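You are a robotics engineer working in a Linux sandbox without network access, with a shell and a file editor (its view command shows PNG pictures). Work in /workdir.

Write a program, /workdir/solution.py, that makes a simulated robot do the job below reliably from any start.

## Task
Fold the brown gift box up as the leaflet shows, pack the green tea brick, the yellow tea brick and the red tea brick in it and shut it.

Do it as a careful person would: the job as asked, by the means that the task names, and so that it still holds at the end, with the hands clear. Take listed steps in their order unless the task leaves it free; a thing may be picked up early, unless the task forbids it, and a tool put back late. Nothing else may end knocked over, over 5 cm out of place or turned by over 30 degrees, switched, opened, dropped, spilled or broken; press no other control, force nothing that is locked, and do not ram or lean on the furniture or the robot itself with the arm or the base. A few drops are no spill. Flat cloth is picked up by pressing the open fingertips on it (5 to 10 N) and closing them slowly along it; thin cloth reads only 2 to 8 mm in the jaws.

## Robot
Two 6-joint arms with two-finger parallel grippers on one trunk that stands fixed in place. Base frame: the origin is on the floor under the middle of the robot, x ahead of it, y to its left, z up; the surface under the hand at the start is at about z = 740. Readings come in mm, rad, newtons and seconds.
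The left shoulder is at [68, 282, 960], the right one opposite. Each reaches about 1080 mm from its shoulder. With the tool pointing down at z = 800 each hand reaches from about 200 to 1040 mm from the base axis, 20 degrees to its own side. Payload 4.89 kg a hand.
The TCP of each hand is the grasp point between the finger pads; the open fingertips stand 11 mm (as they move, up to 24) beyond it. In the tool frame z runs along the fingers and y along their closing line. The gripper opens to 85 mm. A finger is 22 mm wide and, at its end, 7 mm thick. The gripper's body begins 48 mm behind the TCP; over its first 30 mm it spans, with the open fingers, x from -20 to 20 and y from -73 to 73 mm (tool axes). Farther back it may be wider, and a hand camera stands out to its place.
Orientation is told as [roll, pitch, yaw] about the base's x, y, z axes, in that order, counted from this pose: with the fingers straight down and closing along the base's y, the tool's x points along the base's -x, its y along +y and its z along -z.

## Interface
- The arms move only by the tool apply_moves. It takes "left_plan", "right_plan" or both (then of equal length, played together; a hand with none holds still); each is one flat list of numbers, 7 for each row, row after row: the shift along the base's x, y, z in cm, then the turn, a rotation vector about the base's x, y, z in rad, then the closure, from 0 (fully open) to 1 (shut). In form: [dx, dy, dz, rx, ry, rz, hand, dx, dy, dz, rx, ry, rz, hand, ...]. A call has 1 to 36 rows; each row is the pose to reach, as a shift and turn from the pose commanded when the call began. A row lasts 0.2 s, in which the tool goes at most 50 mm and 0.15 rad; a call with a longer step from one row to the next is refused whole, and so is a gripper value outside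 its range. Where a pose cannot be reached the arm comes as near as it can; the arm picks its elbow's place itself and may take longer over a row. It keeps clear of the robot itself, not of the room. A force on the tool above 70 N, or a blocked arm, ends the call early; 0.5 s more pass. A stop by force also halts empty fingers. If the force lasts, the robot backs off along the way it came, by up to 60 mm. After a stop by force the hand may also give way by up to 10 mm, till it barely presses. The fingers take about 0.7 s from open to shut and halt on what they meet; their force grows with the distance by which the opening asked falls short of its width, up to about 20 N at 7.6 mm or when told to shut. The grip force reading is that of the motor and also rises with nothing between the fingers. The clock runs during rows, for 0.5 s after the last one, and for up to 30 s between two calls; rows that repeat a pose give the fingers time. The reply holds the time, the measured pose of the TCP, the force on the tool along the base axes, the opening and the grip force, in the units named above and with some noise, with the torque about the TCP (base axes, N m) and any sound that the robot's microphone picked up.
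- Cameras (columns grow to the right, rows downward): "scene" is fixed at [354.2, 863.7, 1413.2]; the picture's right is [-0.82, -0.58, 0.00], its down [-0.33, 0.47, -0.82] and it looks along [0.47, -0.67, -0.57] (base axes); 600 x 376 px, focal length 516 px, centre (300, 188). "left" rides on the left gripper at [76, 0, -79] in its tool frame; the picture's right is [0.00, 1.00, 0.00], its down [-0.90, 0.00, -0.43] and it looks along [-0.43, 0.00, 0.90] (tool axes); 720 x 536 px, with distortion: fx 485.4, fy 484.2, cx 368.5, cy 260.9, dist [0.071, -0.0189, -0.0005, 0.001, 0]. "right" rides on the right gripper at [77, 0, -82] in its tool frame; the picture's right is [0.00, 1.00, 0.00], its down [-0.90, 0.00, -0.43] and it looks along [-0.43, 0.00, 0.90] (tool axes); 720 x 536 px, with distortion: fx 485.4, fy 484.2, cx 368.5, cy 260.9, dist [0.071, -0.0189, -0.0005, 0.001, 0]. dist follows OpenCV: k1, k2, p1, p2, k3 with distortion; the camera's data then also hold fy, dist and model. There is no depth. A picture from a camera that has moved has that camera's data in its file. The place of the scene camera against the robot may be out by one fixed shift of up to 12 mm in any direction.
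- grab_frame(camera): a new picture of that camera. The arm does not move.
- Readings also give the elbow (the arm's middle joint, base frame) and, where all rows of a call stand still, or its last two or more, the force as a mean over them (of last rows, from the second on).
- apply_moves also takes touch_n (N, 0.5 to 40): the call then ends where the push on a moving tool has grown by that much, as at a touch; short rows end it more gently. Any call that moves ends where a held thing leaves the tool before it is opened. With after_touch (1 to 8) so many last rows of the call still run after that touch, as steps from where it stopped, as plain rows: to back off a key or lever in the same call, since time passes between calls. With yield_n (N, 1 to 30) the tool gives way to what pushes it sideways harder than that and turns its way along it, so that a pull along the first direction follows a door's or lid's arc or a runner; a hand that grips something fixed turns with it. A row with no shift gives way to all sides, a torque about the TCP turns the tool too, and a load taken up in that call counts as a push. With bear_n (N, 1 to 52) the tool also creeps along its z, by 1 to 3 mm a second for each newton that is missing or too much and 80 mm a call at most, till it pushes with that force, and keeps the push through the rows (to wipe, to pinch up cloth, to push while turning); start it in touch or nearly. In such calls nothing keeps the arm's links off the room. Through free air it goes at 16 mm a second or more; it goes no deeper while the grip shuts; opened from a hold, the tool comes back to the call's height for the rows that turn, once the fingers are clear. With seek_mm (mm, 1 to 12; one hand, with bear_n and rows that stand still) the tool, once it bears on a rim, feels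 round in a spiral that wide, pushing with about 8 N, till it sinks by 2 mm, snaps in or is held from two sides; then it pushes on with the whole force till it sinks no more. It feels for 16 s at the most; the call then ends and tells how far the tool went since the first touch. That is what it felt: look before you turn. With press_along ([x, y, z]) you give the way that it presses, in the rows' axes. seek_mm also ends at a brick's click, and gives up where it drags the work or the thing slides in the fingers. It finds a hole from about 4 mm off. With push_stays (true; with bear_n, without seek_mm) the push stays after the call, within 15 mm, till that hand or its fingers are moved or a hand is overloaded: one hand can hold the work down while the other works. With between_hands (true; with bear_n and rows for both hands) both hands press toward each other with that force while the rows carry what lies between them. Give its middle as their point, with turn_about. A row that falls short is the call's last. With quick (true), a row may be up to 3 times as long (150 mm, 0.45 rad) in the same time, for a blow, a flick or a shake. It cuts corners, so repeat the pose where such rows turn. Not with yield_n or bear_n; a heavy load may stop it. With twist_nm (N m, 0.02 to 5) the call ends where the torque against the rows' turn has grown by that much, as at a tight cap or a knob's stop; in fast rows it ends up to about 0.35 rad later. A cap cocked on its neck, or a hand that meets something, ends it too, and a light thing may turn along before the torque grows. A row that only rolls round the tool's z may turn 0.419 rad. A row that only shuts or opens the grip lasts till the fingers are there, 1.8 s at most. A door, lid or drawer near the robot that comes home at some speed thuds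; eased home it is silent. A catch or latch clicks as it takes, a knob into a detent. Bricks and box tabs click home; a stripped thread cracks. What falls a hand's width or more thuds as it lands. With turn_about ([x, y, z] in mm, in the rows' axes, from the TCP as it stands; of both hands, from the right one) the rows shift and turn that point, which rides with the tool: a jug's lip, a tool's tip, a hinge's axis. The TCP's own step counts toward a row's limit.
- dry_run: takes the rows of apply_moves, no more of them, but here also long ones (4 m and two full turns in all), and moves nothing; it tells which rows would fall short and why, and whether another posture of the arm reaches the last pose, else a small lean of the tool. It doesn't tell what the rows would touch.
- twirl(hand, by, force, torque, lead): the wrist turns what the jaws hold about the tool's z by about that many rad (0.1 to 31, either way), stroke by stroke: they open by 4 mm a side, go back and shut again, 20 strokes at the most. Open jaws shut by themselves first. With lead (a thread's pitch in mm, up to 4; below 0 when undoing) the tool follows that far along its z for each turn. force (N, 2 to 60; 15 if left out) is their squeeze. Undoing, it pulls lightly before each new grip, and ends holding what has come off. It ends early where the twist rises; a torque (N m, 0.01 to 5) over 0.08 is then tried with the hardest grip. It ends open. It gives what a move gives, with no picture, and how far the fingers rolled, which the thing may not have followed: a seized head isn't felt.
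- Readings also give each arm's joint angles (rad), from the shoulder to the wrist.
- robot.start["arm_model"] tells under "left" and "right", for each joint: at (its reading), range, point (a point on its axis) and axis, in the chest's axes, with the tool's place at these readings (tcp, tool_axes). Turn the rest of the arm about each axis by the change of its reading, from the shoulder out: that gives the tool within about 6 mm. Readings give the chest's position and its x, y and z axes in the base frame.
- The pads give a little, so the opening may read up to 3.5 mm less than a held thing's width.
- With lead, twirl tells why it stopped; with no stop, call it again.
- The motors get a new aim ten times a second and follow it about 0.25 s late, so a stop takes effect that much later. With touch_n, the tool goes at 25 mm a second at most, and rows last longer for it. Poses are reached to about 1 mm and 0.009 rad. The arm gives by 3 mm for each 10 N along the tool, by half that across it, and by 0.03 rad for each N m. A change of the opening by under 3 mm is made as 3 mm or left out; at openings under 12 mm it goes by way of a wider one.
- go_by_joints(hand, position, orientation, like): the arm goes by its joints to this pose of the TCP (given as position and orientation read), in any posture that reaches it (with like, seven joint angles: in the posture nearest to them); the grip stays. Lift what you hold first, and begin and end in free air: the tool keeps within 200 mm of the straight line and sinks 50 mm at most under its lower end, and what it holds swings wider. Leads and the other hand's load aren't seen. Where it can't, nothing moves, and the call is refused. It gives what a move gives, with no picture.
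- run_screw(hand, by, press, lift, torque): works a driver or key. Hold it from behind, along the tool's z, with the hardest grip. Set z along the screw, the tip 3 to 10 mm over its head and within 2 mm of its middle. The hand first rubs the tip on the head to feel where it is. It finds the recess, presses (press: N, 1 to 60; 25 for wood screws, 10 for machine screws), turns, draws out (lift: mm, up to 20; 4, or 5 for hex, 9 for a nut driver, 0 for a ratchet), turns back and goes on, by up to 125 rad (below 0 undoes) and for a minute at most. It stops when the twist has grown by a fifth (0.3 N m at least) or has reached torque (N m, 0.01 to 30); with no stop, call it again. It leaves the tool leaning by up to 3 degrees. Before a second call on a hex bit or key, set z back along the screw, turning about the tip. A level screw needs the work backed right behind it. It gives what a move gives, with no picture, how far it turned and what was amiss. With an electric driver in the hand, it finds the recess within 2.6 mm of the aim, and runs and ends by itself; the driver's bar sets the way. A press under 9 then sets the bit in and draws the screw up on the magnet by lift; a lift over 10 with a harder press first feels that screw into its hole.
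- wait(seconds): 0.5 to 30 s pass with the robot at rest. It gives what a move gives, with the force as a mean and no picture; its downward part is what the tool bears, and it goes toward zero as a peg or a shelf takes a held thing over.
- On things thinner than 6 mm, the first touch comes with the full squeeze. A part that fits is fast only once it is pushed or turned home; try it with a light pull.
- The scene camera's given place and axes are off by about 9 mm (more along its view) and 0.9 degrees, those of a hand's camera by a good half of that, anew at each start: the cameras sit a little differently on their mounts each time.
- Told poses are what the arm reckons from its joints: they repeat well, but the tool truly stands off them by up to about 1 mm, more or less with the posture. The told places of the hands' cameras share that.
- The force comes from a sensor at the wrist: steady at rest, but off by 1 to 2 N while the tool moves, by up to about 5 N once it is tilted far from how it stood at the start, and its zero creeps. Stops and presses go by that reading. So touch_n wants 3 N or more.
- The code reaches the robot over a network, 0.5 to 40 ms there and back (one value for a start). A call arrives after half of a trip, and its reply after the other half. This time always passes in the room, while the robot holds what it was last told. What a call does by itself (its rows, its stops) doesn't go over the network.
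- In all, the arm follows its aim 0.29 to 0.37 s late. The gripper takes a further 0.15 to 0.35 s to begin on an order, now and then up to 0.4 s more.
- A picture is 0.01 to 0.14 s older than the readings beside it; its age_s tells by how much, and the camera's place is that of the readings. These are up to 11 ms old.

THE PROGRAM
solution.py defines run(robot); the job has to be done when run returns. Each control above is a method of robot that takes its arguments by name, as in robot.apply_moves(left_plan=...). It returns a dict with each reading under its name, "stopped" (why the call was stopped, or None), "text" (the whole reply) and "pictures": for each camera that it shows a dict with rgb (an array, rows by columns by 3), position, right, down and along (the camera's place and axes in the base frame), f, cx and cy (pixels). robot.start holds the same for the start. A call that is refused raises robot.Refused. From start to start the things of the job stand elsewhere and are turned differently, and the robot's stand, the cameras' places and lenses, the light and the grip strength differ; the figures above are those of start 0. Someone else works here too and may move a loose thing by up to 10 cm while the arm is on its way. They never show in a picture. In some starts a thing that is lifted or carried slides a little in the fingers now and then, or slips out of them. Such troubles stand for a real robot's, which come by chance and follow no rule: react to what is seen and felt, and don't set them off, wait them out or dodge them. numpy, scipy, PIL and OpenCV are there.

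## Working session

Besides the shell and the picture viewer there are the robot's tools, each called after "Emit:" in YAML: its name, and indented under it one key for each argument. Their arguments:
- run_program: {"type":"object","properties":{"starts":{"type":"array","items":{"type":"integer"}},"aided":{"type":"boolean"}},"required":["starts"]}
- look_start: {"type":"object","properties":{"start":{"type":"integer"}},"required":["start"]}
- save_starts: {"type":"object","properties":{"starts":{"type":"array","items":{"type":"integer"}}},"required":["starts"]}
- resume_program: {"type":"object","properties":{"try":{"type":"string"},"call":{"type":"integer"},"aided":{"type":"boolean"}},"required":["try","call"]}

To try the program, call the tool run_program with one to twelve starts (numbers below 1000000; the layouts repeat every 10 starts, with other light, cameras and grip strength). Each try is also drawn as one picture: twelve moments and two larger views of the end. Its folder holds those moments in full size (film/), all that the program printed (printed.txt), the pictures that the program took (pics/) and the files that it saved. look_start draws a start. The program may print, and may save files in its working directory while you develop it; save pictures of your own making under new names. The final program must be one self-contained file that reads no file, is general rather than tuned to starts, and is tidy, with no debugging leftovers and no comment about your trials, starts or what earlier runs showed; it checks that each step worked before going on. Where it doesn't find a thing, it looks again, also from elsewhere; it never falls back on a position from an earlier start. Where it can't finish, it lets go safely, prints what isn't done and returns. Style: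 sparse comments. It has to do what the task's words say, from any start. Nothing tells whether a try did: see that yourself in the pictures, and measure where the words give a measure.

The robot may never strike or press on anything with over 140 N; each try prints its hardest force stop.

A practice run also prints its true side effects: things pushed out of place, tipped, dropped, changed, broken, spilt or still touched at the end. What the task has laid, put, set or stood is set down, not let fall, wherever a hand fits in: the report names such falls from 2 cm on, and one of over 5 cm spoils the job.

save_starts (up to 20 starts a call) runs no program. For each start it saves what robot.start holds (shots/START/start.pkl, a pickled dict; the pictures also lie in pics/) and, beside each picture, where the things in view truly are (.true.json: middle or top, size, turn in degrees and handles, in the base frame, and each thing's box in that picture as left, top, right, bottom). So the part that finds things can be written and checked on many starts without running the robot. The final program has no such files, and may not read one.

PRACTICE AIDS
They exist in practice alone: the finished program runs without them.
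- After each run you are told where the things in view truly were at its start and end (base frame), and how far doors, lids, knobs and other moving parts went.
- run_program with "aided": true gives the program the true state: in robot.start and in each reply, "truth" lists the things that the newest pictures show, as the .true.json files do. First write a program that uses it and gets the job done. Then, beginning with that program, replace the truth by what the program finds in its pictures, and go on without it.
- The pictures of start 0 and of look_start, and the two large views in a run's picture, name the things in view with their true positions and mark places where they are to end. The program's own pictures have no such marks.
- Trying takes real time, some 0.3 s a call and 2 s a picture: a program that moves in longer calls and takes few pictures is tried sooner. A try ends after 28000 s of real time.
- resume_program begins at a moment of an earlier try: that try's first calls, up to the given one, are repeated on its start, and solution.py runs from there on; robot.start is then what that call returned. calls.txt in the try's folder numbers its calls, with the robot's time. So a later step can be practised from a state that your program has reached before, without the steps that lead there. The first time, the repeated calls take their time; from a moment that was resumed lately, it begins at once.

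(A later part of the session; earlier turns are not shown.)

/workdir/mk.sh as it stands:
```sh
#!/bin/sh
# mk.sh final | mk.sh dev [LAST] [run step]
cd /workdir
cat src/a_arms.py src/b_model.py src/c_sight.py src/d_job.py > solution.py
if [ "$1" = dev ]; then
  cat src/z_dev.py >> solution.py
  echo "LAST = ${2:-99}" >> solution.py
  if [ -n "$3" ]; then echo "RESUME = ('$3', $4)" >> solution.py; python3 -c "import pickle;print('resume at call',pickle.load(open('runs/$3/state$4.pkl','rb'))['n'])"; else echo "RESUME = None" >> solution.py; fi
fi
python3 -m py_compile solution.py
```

```bash
cd /workdir && sed -n 400,741p src/d_job.py; cat src/z_dev.py
```

```text
        arms.wait(10)
        arms.move({'right': [roller(a) for a in range(150, 0, -10)] + [frame.pose([-140, 0, 90], (-35, 0), 90)]})

    def jaws_on_wall(self):
        """The right hand's way from outside the rolled wall till it has the wall between its jaws."""
        return [self.ahead().pose([x, 0, z], (lean, 0), 90, opening, (0, opening / 2, 0)) for x, z, opening, lean in (
            (-150, 70, 70, -50), (-100, 15, 70, -50), (-80, 20, 70, -50), (-65, 25, 70, -50), (-65, 25, 50, -42),
            (-65, 24, 42, -32), (-65.5, 17, 36, -18), (-65.5, 10, 32, -6), (-65.5, 6, 28, 0))]

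    def squeeze_front(self):
        """Shuts the jaws on the rolled wall till its tabs stand over their slots."""
        arms, way = self.arms, self.jaws_on_wall()
        arms.move({'right': way[:2]})
        arms.move({'right': way[2:]}, 5)
        for x, z, opening in ((-54, 6, 22), (-55, 6, 15), (-57, 7, 8), (-60, 8, 0)):
            arms.move({'right': self.ahead().pose([x, 0, z], spin=90, opening=opening)}, 4, rest=3)
        return 6 < arms.width('right') < 13

    def lock_front(self):
        """Slides the tray onto the table by its squeezed wall, and presses the wall's top till both tabs click."""
        arms, start = self.arms, self.ahead()
        frame = Frame(start.point(105 - self.edge.local(start.origin)[0], 0), start.yaw)

        def jaws(opening):
            return frame.pose([-60, 0, 8], spin=90, opening=opening)

        def presser(z, y=64):
            return frame.pose([-60, y, z], (0, 35), -90, corner=(11, 0, 0))

        arms.travel({'left': presser(80, 130)}, 80)
        arms.move({'right': jaws(0)}, 12)
        self.box.update(x=frame.origin[0], y=frame.origin[1])
        arms.move({'left': [presser(65), presser(52)]}, 20)
        for z in (39, 35, 31, 27):
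            arms.move({'left': presser(z)}, 3, rest=2)
            arms.move({'right': jaws(13)}, rest=5)
            if arms.clicks >= 2:
                break
            arms.move({'right': jaws(0)}, rest=3)
        arms.move({'left': [presser(60), presser(80, 130)]}, 10)
        return arms.clicks >= 2

    def fold_front(self):
        arms = self.arms
        self.line_up(4.5)
        arms.clicks = 0
        self.roll_front()
        for _ in range(3):
            if self.squeeze_front() and self.lock_front():
                break
            self.hold(self.ahead(), 'left', (45, 0), (20, 8))
            arms.move({'right': self.jaws_on_wall()[::-1]}, 8)
        else:
            raise Trouble('the tabs do not click home')
        arms.move({'right': opened(arms.pose['right'], 26)}, rest=3)
        arms.lift(90, 'right', step=15)
        self.box.update({name: 89 for name in SIDES + EARS[1::2]})
        self.box.update({'front wall': 90, 'wall top': 82, 'inner wall': 98})
        self.look(['front wall'], ['front wall'])
        if abs(self.box['front wall'] - 90) > 12:
            raise Trouble('the front wall does not stand')

    def slide_tray(self, origin, yaw):
        """Slides the tray round by its front wall."""
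        arms, start = self.arms, self.ahead()
        start.yaw = wrap(start.yaw + 90) - 90
        middle, goal = start.point(80, 0), Frame(origin, yaw).point(80, 0)
        frames = [Frame(point - 80 * unit(angle), angle)
                  for point, angle in zip(np.linspace(middle, goal, 25), np.linspace(start.yaw, yaw, 25))]

        def jaws(frame, z, opening):
            return frame.pose([-61, 0, z], (0, -lean), 90, opening)

        for lean in range(0, 36, 5):
            if all(reachable('left', jaws(frame, 70, 0)) for frame in frames):
                break
        arms.travel({'right': arms.aside('right')}, 220)
        arms.travel({'left': jaws(start, 56, 30)}, 220)
        if arms.move({'left': jaws(start, 14, 30)}, 5, touch=6):
            arms.move({'left': jaws(start, 14, 0)}, rest=3)
            if 6 < arms.width('left') < 13:
                if arms.move({'left': [jaws(frame, 20, 0) for frame in frames]}, 20, laden=True):
                    arms.move({'left': jaws(frames[-1], 14, 0)}, 5)
                reached = arms.pose['left']
                yaw = reached[5] - 90
                self.box.update(zip('xy', reached[:2] + 61 * unit(yaw)), yaw=yaw)
            arms.move({'left': opened(arms.pose['left'], 26)}, rest=3)
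        arms.lift(70, 'left', step=20)

    def move_tray(self, origin, yaw, slack, loose, slant=0):
        for _ in range(5):
            if np.linalg.norm(self.ahead().origin - origin) < slack and abs(wrap(self.box['yaw'] - yaw)) < slack / 2:
                return
            self.slide_tray(origin, yaw)
            self.look(loose, slant=slant)
        raise Trouble('the tray could not be moved')

    def turn_round(self):
        origin = self.edge.point(163, 15 + max(0, self.edge.origin[0] - 675))
        self.move_tray(origin, self.edge.yaw - 180, 5, ['back wall'])

    # The lid

    def under_lid(self, frame, wall, lid=0, radius=100):
        crease = np.array([-FLOOR_X, CARD]) + WALL * unit(180 - wall)
        x, z = crease + flat_turn(180 - wall - lid) @ [radius, CARD]
        return frame.pose([x, -12, z], (-35, 0), corner=NEAR_CORNER)

    def raise_back(self):
        """Stands the back wall up, then lays the lid down again, as its wings can't be folded in the air."""
        arms, frame = self.arms, self.behind()

        def presser(angle):
            x, z = flat_turn(angle) @ [68, CARD]
            return frame.pose([-FLOOR_X - x, -10, CARD + z], (0, -25), 90)

        outside = frame.pose([-290, -12, -35], (-35, 0), corner=NEAR_CORNER)
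        arms.travel({'right': outside}, 110)
        self.hold(frame, 'left', (-15, 15), (15, 15))
        arms.move({'right': [self.under_lid(frame, a, 0, 141) for a in range(-10, 101, 5)]})
        arms.move({'right': [self.under_lid(frame, a, 0, 141) for a in range(100, 30, -6)]
                   + [at_height(outside, 130), at_height(outside, 210)]})
        arms.move({'right': [at_height(presser(65), 235)] + [presser(a) for a in range(65, -1, -5)]})
        arms.move({'right': at_height(presser(0), -4)}, 6)
        arms.wait(20)
        arms.move({'left': arms.lifted('left', 90)}, 8)

    def fold_wing(self, hand, top):
        arms, frame, s = self.arms, self.behind(), SIGN[hand]

        def finger(out, z, lean=35):
            return frame.pose([-195, s * (82.6 + out), z], (0, s * lean), s * -90, corner=NEAR_CORNER)

        def bender(angle):
            return finger(*beneath(angle, 27), np.interp(angle, [90, 145], [35, 12]))

        arms.travel({hand: finger(58, 20)}, 150, rest=0)
        arms.move({hand: [finger(58, -12), finger(30, -12)] + [bender(a) for a in np.linspace(-20, top, 26)]})
        arms.wait(15)
        arms.move({hand: [bender(a) for a in np.linspace(top, 60, 12)] + [finger(28, 50), finger(28, 90)]})

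    def fold_flap(self, top):
        arms, frame = self.arms, self.behind()

        def finger(out, z):
            return frame.pose([-228 - out, -10, z], (-35, 0), corner=NEAR_CORNER)

        arms.travel({'right': finger(62, -16)}, 90, rest=0)
        arms.move({'right': [finger(29, -16)] + [finger(*beneath(a, 27)) for a in np.linspace(-30, top, 26)]})
        arms.wait(15)
        arms.move({'right': [finger(*beneath(a, 27)) for a in np.linspace(top, 60, 12)] + [finger(32, 50), finger(32, 90)]})

    def hold_lid(self, hand):
        if self.arms.pose[hand][2] > 0:
            self.hold(self.behind(), hand, (-135, SIGN[hand] * 25))
        self.arms.lift(90, OTHER[hand], step=20)

    def fold_lid(self):
        for attempt in range(3):
            for hand in HANDS:
                if self.box[OTHER[hand] + ' wing'] < 84:
                    self.hold_lid(OTHER[hand])
                    self.fold_wing(hand, 155 + 7 * attempt)
                    self.box[OTHER[hand] + ' wing'] = 91
            if self.box['flap'] < 48:
                self.hold_lid('left')
                self.fold_flap(108 + 7 * attempt)
                self.box['flap'] = 60
            self.arms.lift(90, *HANDS, step=10)
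            self.box['back wall'] = 5
            self.look(WINGS + ['flap', 'back wall', 'floor'], WINGS + ['flap', 'back wall'], middle=80)
            if min(self.box[name] for name in WINGS) >= 84 and self.box['flap'] >= 48:
                return
            self.turn_round()
        raise Trouble('the wings or the flap do not stay folded')

    def stand_lid(self):
        arms = self.arms
        for attempt in range(3):
            frame, top = self.behind(), 88 + 6 * attempt
            outside = frame.pose([-265, -12, -25], (-35, 0))
            arms.travel({'right': outside}, 110)
            self.hold(frame, 'left', (-15, 15), (15, 15))
            arms.move({'right': [self.under_lid(frame, -10)]
                       + [self.under_lid(frame, a, min(a, 12)) for a in np.linspace(0, top, 23)]})
            arms.wait(10)
            arms.move({'right': [self.under_lid(frame, a) for a in range(top, 35, -8)] + [at_height(outside, 70)]})
            arms.lift(220, *HANDS, step=25)
            self.box.update({'back wall': 46, 'floor': 0})
            self.look(LID_PARTS, ['back wall'], -15)
            if self.box['back wall'] > 38:
                return
            self.turn_round()
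        raise Trouble('the back wall does not stay up')

    def turn_sideways(self):
        self.move_tray(self.edge.point(105, 0), self.edge.yaw - 90, 12, LID_PARTS, -15)

    # Packing

    def look_inside(self, expected):
        """Notes the middle, half extents and top of each brick that lies in the tray."""
        arms, frame = self.arms, self.behind()
        arms.travel({'right': arms.aside('right')}, 220)
        for distance, lean in ((250, 0), (220, -10), (300, 8)):
            view, = self.pictures({'left': viewpoint('left', frame.origin, distance, (lean, 0))})
            for colour, brick in view.bricks(2 * CARD + BRICK[2]).items():
                middle, half = frame.local(brick), np.abs(flat_turn(brick[2] - frame.yaw)) @ BRICK[:2] / 2
                if (np.abs(middle) < (FLOOR_X, FLOOR_Y)).all():
                    self.packed[colour] = middle, half, 2 * CARD + BRICK[2] * (1 + (brick[3] > 32))
                    self.bricks.pop(colour, None)
            if expected in self.packed or expected in self.bricks:
                return

    def free_slot(self):
        """A place with room for a brick and the fingers, else on another brick: x, y, width and height."""
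        for x, y, width in SLOTS:
            room = (22, 38) if width == BRICK[0] else (31, 29)
            if all((np.abs(middle - (x, y)) > half + room).any() for middle, half, _ in self.packed.values()):
                return x, y, width, 2 * CARD
        middle, _, top = min(self.packed.values(), key=lambda brick: (brick[2], np.linalg.norm(brick[0])))
        return *np.clip(middle, -28, 28), BRICK[0], top

    def put_in(self, colour):
        arms, frame = self.arms, self.behind()
        x, y, width, surface = self.free_slot()
        hand = self.pick(colour, width)
        grip, spin = arms.pose[hand], -180 if width == BRICK[0] else -90
        if np.linalg.norm(grip[3:5]) > 2 or self.held[hand][1] != width:
            self.park(hand)
            return
        start = frame.local(grip)
        if start[0] < -280:
            way = [(-300, -160, -235), (-70, -160, -235), (x, -140, spin)]
        else:
            way = [(*start * min(1, 190 / np.linalg.norm(start)), spin)]
        if not self.carry(hand, *(frame.pose([a, b, 0], spin=s) for a, b, s in way + [(x, y, spin)])):
            return
        above = at_height(arms.pose[hand], 72)
        if not self.shift(hand, above):
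            return
        seen = self.picture(hand).bricks(72 - self.held[hand][2] + BRICK[2]).get(colour)
        if seen is not None:
            above[:2] -= np.clip(seen[:2] - above[:2], -10, 10)
        if self.shift(hand, above) and not self.set_down(hand, surface, 6):
            self.park(hand)

    def pack(self):
        for _ in range(10):
            missing = [colour for colour in COLOURS if colour not in self.packed]
            if not missing:
                return
            self.put_in(missing[0])
            self.look(['back wall', 'flap'], slant=-15)
            self.look_inside(missing[0])
        raise Trouble('the bricks could not all be put in')

    def close_lid(self):
        """One hand pushes the lid over and steadies the back wall; the other tucks the flap in and presses."""
        arms, frame = self.arms, self.behind()

        def pusher(wall, lid, lean):
            crease = np.array([-FLOOR_X, CARD]) + WALL * unit(180 - wall)
            x, z = crease + flat_turn(180 - wall - lid) @ [55, CARD]
            return frame.pose([x, 0, z], (lean, 0), -90, corner=(0, 6.5, 0))

        def cradle(lid, opening, lean):
            x, z = np.array([-FLOOR_X, WALL + CARD]) + flat_turn(90 - lid) @ [55, CARD]
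            return frame.pose([x, 0, z], (lean, 0), -90, opening, (0, opening / 2 + 3, 0))

        def helper(x, z, lean=20, corner=(0, 0, 0)):
            return frame.pose([x, 0, z], (lean, 0), -180, corner=corner)

        def tucker(x, z):
            return helper(x, z, 12, NEAR_CORNER)

        arms.travel({'right': frame.pose([-235, 0, 60], (-35, 0), -90), 'left': helper(62, 60)}, 230)
        arms.move({'left': helper(62, 41)}, 5)
        arms.move({'right': [pusher(a, max(0, a - 50) / 3, -45) for a in range(31, 89, 4)]})
        arms.move({'right': [pusher(90, a, np.interp(a, [12, 58], [-45, -28])) for a in range(12, 59, 2)]})
        arms.move({'right': [cradle(58, opening, -28) for opening in (0, 40, 75)]}, 5)
        arms.move({'right': [cradle(58, 75, -42), cradle(58, 63, -42)]}, 4)
        arms.move({'left': [helper(62, 56), helper(110, 60)]})
        arms.move({'left': [helper(110, 100), tucker(85, 78)], 'right': cradle(69, 63, -34)}, 10)
        arms.move({'left': [tucker(70, 76), tucker(58, 72), tucker(47, 69)]}, 3)
        for lid, x, z in ((74, 48, 62), (78, 50, 57), (82, 52, 55)):
            arms.move({'left': tucker(x, z), 'right': cradle(lid, 63, lid / 2 - 68)}, 3)
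        arms.move({'left': [tucker(75, 56), helper(90, 100), helper(50, 100, 0), helper(50, 75, 0)]}, 10)
        arms.move({'left': helper(50, 56, 0)}, 3)
        arms.move({'right': frame.pose([-110, 0, 110], (-34, 0), -90, 63)})
        arms.move({'left': helper(52, 46, 0)}, 3)
        arms.wait(25)
        arms.lift(70, 'left', step=5)

    def shut(self):
        for _ in range(3):
            self.close_lid()
            try:
                self.box.update({'back wall': 88, 'lid': 92, 'flap': 88})
                self.look(['back wall', 'lid'], ['lid', 'back wall'], -25, 0)
            except Trouble:
                self.box.update({'back wall': 50, 'lid': 45, 'flap': 60})
                self.look(LID_PARTS, ['lid', 'back wall', 'lid'], -25, 0)
            if self.box['back wall'] + self.box['lid'] > 174:
                return
        raise Trouble('the lid does not stay shut')

    def let_go(self):
        arms = self.arms
        for hand in list(self.held):
            self.set_down(hand, 0, 12)
        for hand in HANDS:
            if arms.width(hand) > arms.pose[hand][6] + 4:
                arms.move({hand: opened(arms.pose[hand], min(arms.width(hand) + 30, 85))}, rest=3)
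            if arms.pose[hand][2] < 100:
                arms.move({hand: backed(arms.pose[hand], 80)}, 15)
        arms.travel({h: arms.aside(h) for h in HANDS}, 220)


STEPS = (('finding the things', Job.survey), ('moving the bricks aside', Job.clear_bricks),
         ('lining the blank up', Job.line_up), ('folding the sides', Job.fold_sides),
         ('folding the ears', Job.fold_ears), ('folding the front wall', Job.fold_front),
         ('turning the tray round', Job.turn_round),
         ('raising the back wall', Job.raise_back), ('folding the wings and the flap', Job.fold_lid),
         ('standing the lid up', Job.stand_lid), ('turning the box sideways', Job.turn_sideways),
         ('packing the bricks', Job.pack), ('shutting the lid', Job.shut))


def run(robot):
    job = Job(robot)
    for number, (_, step) in enumerate(STEPS):
        try:
            step(job)
        except (Trouble, robot.Refused) as trouble:
            print(f'Stopped: {trouble}. Not done:', ', '.join(name for name, _ in STEPS[number:]) + '.')
            break
    else:
        print('The box is folded, packed and shut.')
    try:
        job.let_go()
    except (Trouble, robot.Refused) as trouble:
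        print(f'The hands could not be drawn back: {trouble}')


import pickle, time, traceback
np.set_printoptions(precision=1, suppress=True, linewidth=250)
LOG, FULL = open('log.txt', 'w'), open('full.txt', 'w')
SHORT = {'lid': 'LID', 'lid flap': 'FL', 'flap': 'FL', 'left lid wing': 'LW', 'right lid wing': 'RW', 'floor': 'tilt'}
def short(k): return SHORT.get(k) or ''.join(w[0] for w in k.split()).upper()
def log(*a):
    print(*a, file=LOG, flush=True); print(*a, file=FULL, flush=True)
class Spy:
    def __init__(s, robot, n0):
        s.r = robot; s.Refused = robot.Refused; s.start = robot.start; s.n = n0; s.T = {}; s.fresh = []; s.B = []; s.job = None; s.hist = []; s.note(s.start)
    def note(s, r):
        if r.get('truth'):
            s.fresh = []; s.B = [t for t in r['truth'] if t['name'] == 'tea brick']
            for t in r['truth']:
                k = t['name'].replace('brown gift box', '').strip()
                if k != 'tea brick': s.T[k] = t; s.fresh.append(k)
    def angles(s):
        return ' '.join(f"{short(k)}={t['now']:.0f}{'' if k in s.fresh else '?'}" for k, t in sorted(s.T.items()) if abs(t.get('now', 0)) > 0.6)
    def __getattr__(s, name):
        def call(**kw):
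            r = getattr(s.r, name)(**kw); s.n += 1; s.note(r)
            odd = [l for l in r['text'].split('\n') if (':' not in l[:34] or l.startswith(('sound', 'heard'))) and 'joints allow' not in l and not l.startswith('stopped')]
            if name != 'grab_frame':
                if odd: log(f'  [{s.n}] TEXT', str(odd)[:300])
                if r.get('stopped'): log(f'  [{s.n}] STOP', r['stopped'][:110])
                A = s.job.arms; old = A.reply; A.reply = r
                f = s.job.behind() if abs(wrap(s.job.box['yaw'])) > 60 and s.job.box['front wall'] else s.job.ahead()
                o = f'[{s.n}] '; Q = {h: A.measured(h) for h in HANDS}
                for h in HANDS:
                    if h + '_plan' in kw or np.linalg.norm(A.force(h)) > 4:
                        q = Q[h]; o += f"{h[0]}:{np.r_[f.local(q), q[2]].round().astype(int)} F{np.r_[A.force(h)[:2] @ f.axes, A.force(h)[2]]} " + (f'w{q[6]:.1f} ' if q[6] > 1 else '')
                A.reply = old; b = s.T.get('')
                if b: o += f"box{f.local(np.array(b['centre'])).round().astype(int)} {wrap(b['yaw'] + 90 - s.job.box['yaw']):.0f} {b.get('tilt') or ''} " + s.angles()
                print(o, file=FULL, flush=True)
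                s.hist.append((f'{s.n} ', {h: q + [0, 0, TABLE, 0, 0, 0, 0] for h, q in Q.items()}, dict(s.T), np.r_[f.origin, TABLE], f.yaw, list(s.B)))
            elif s.job:
                h = kw['camera']; A = s.job.arms
                pickle.dump((r['pictures'][h], h, A.measured(h, A.pose[h]), r.get('truth'), s.job.cameras[h].mount, s.job.cameras[h].gain, dict(s.job.box)), open(f'v{s.n:03d}.pkl', 'wb'))
            return r
        return call
_fit = fit
def fit(views, state, loose=(), cameras=()):
    S, q = _fit(views, state, loose, cameras); b = SPY.T.get('')
    o = f"  [{SPY.n}] fit q{q:.2f} {np.array([S['x'], S['y'], S['yaw']])} "
    if b: o += f"err{np.array([S['x'] - b['centre'][0], S['y'] - b['centre'][1], wrap(S['yaw'] - b['yaw'] - 90)])} "
    o += ' '.join(f'{short(k)}={S[k]:.0f}' for k in loose)
    for c in cameras: o += f' {c.mount}'
    SPY.last_fit = o + (' | ' + SPY.angles() if loose and b else ''); print(o, file=FULL, flush=True)
    if cameras or q <= 0.7: log(SPY.last_fit)
    return S, q
_look = Eyes.look
def look(self, *a, **k):
    r = _look(self, *a, **k); log(SPY.last_fit); return r
Eyes.look = look
_bricks = View.bricks
def bricks(self, z):
    F = _bricks(self, z); o = ''
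    for c, p in F.items():
        o += f'{c}{p} '
        if SPY.B:
            t = min(SPY.B, key=lambda t: np.hypot(*(p[:2] - t['centre'][:2]))); o += f"err{np.r_[p[:2] - t['centre'][:2], wrap(p[2] - t['yaw'], 180), p[3] - (t['centre'][2] + 9 - TABLE)]} "
    print(f'  [{SPY.n}] bricks z{z:.0f}', o, file=FULL, flush=True); return F
View.bricks = bricks
_moved = Eyes.box_has_moved
def box_has_moved(self):
    r = _moved(self)
    if r: log(f'  [{SPY.n}] MOVED')
    return r
Eyes.box_has_moved = box_has_moved
KEEP = ('box', 'bricks', 'packed')
def run(robot):
    global SPY
    first, n0, saved = 0, 0, None
    if RESUME:
        first = RESUME[1]; saved = pickle.load(open(f'/workdir/runs/{RESUME[0]}/state{first}.pkl', 'rb')); n0 = saved['n']
    SPY = Spy(robot, n0); job = SPY.job = Job(SPY)
    if saved:
        for k in KEEP: setattr(job, k, saved.get(k, {}))
        job.bricks = {c: b[:3] for c, b in job.bricks.items()}
        job.edge = Frame(*saved['edge']); job.arms.pose = saved['pose']; job.arms.clicks = saved['clicks']
        for h in HANDS: job.cameras[h].mount, job.cameras[h].gain = saved['cams'][h]
    t0 = time.time()
    try:
        for i, (name, step) in list(enumerate(STEPS))[first:LAST]:
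            if job.edge: pickle.dump({**{k: getattr(job, k) for k in KEEP}, 'n': SPY.n, 'edge': (job.edge.origin, job.edge.yaw), 'pose': job.arms.pose, 'clicks': job.arms.clicks, 'cams': {h: (c.mount, c.gain) for h, c in job.cameras.items()}}, open(f'state{i}.pkl', 'wb'))
            log(f'== {i} {step.__name__} from call {SPY.n}' + (f' edge {job.edge.origin[0]:.1f} {job.edge.yaw:.1f}' if i == 1 else ''))
            step(job)
        log('END', SPY.n, f'{time.time() - t0:.0f}s', SPY.angles())
    except Exception as e:
        log('FAILED', SPY.n, repr(e)[:300], ' < '.join(f'{f.name}:{f.lineno}' for f in traceback.extract_tb(e.__traceback__)[::-1][:5]))
    pickle.dump(SPY.hist, open('hist.pkl', 'wb'))
```

```bash
cd /workdir && cp solution.py my/final_untested_040.py && sh mk.sh dev
```

```text
(no output)
```

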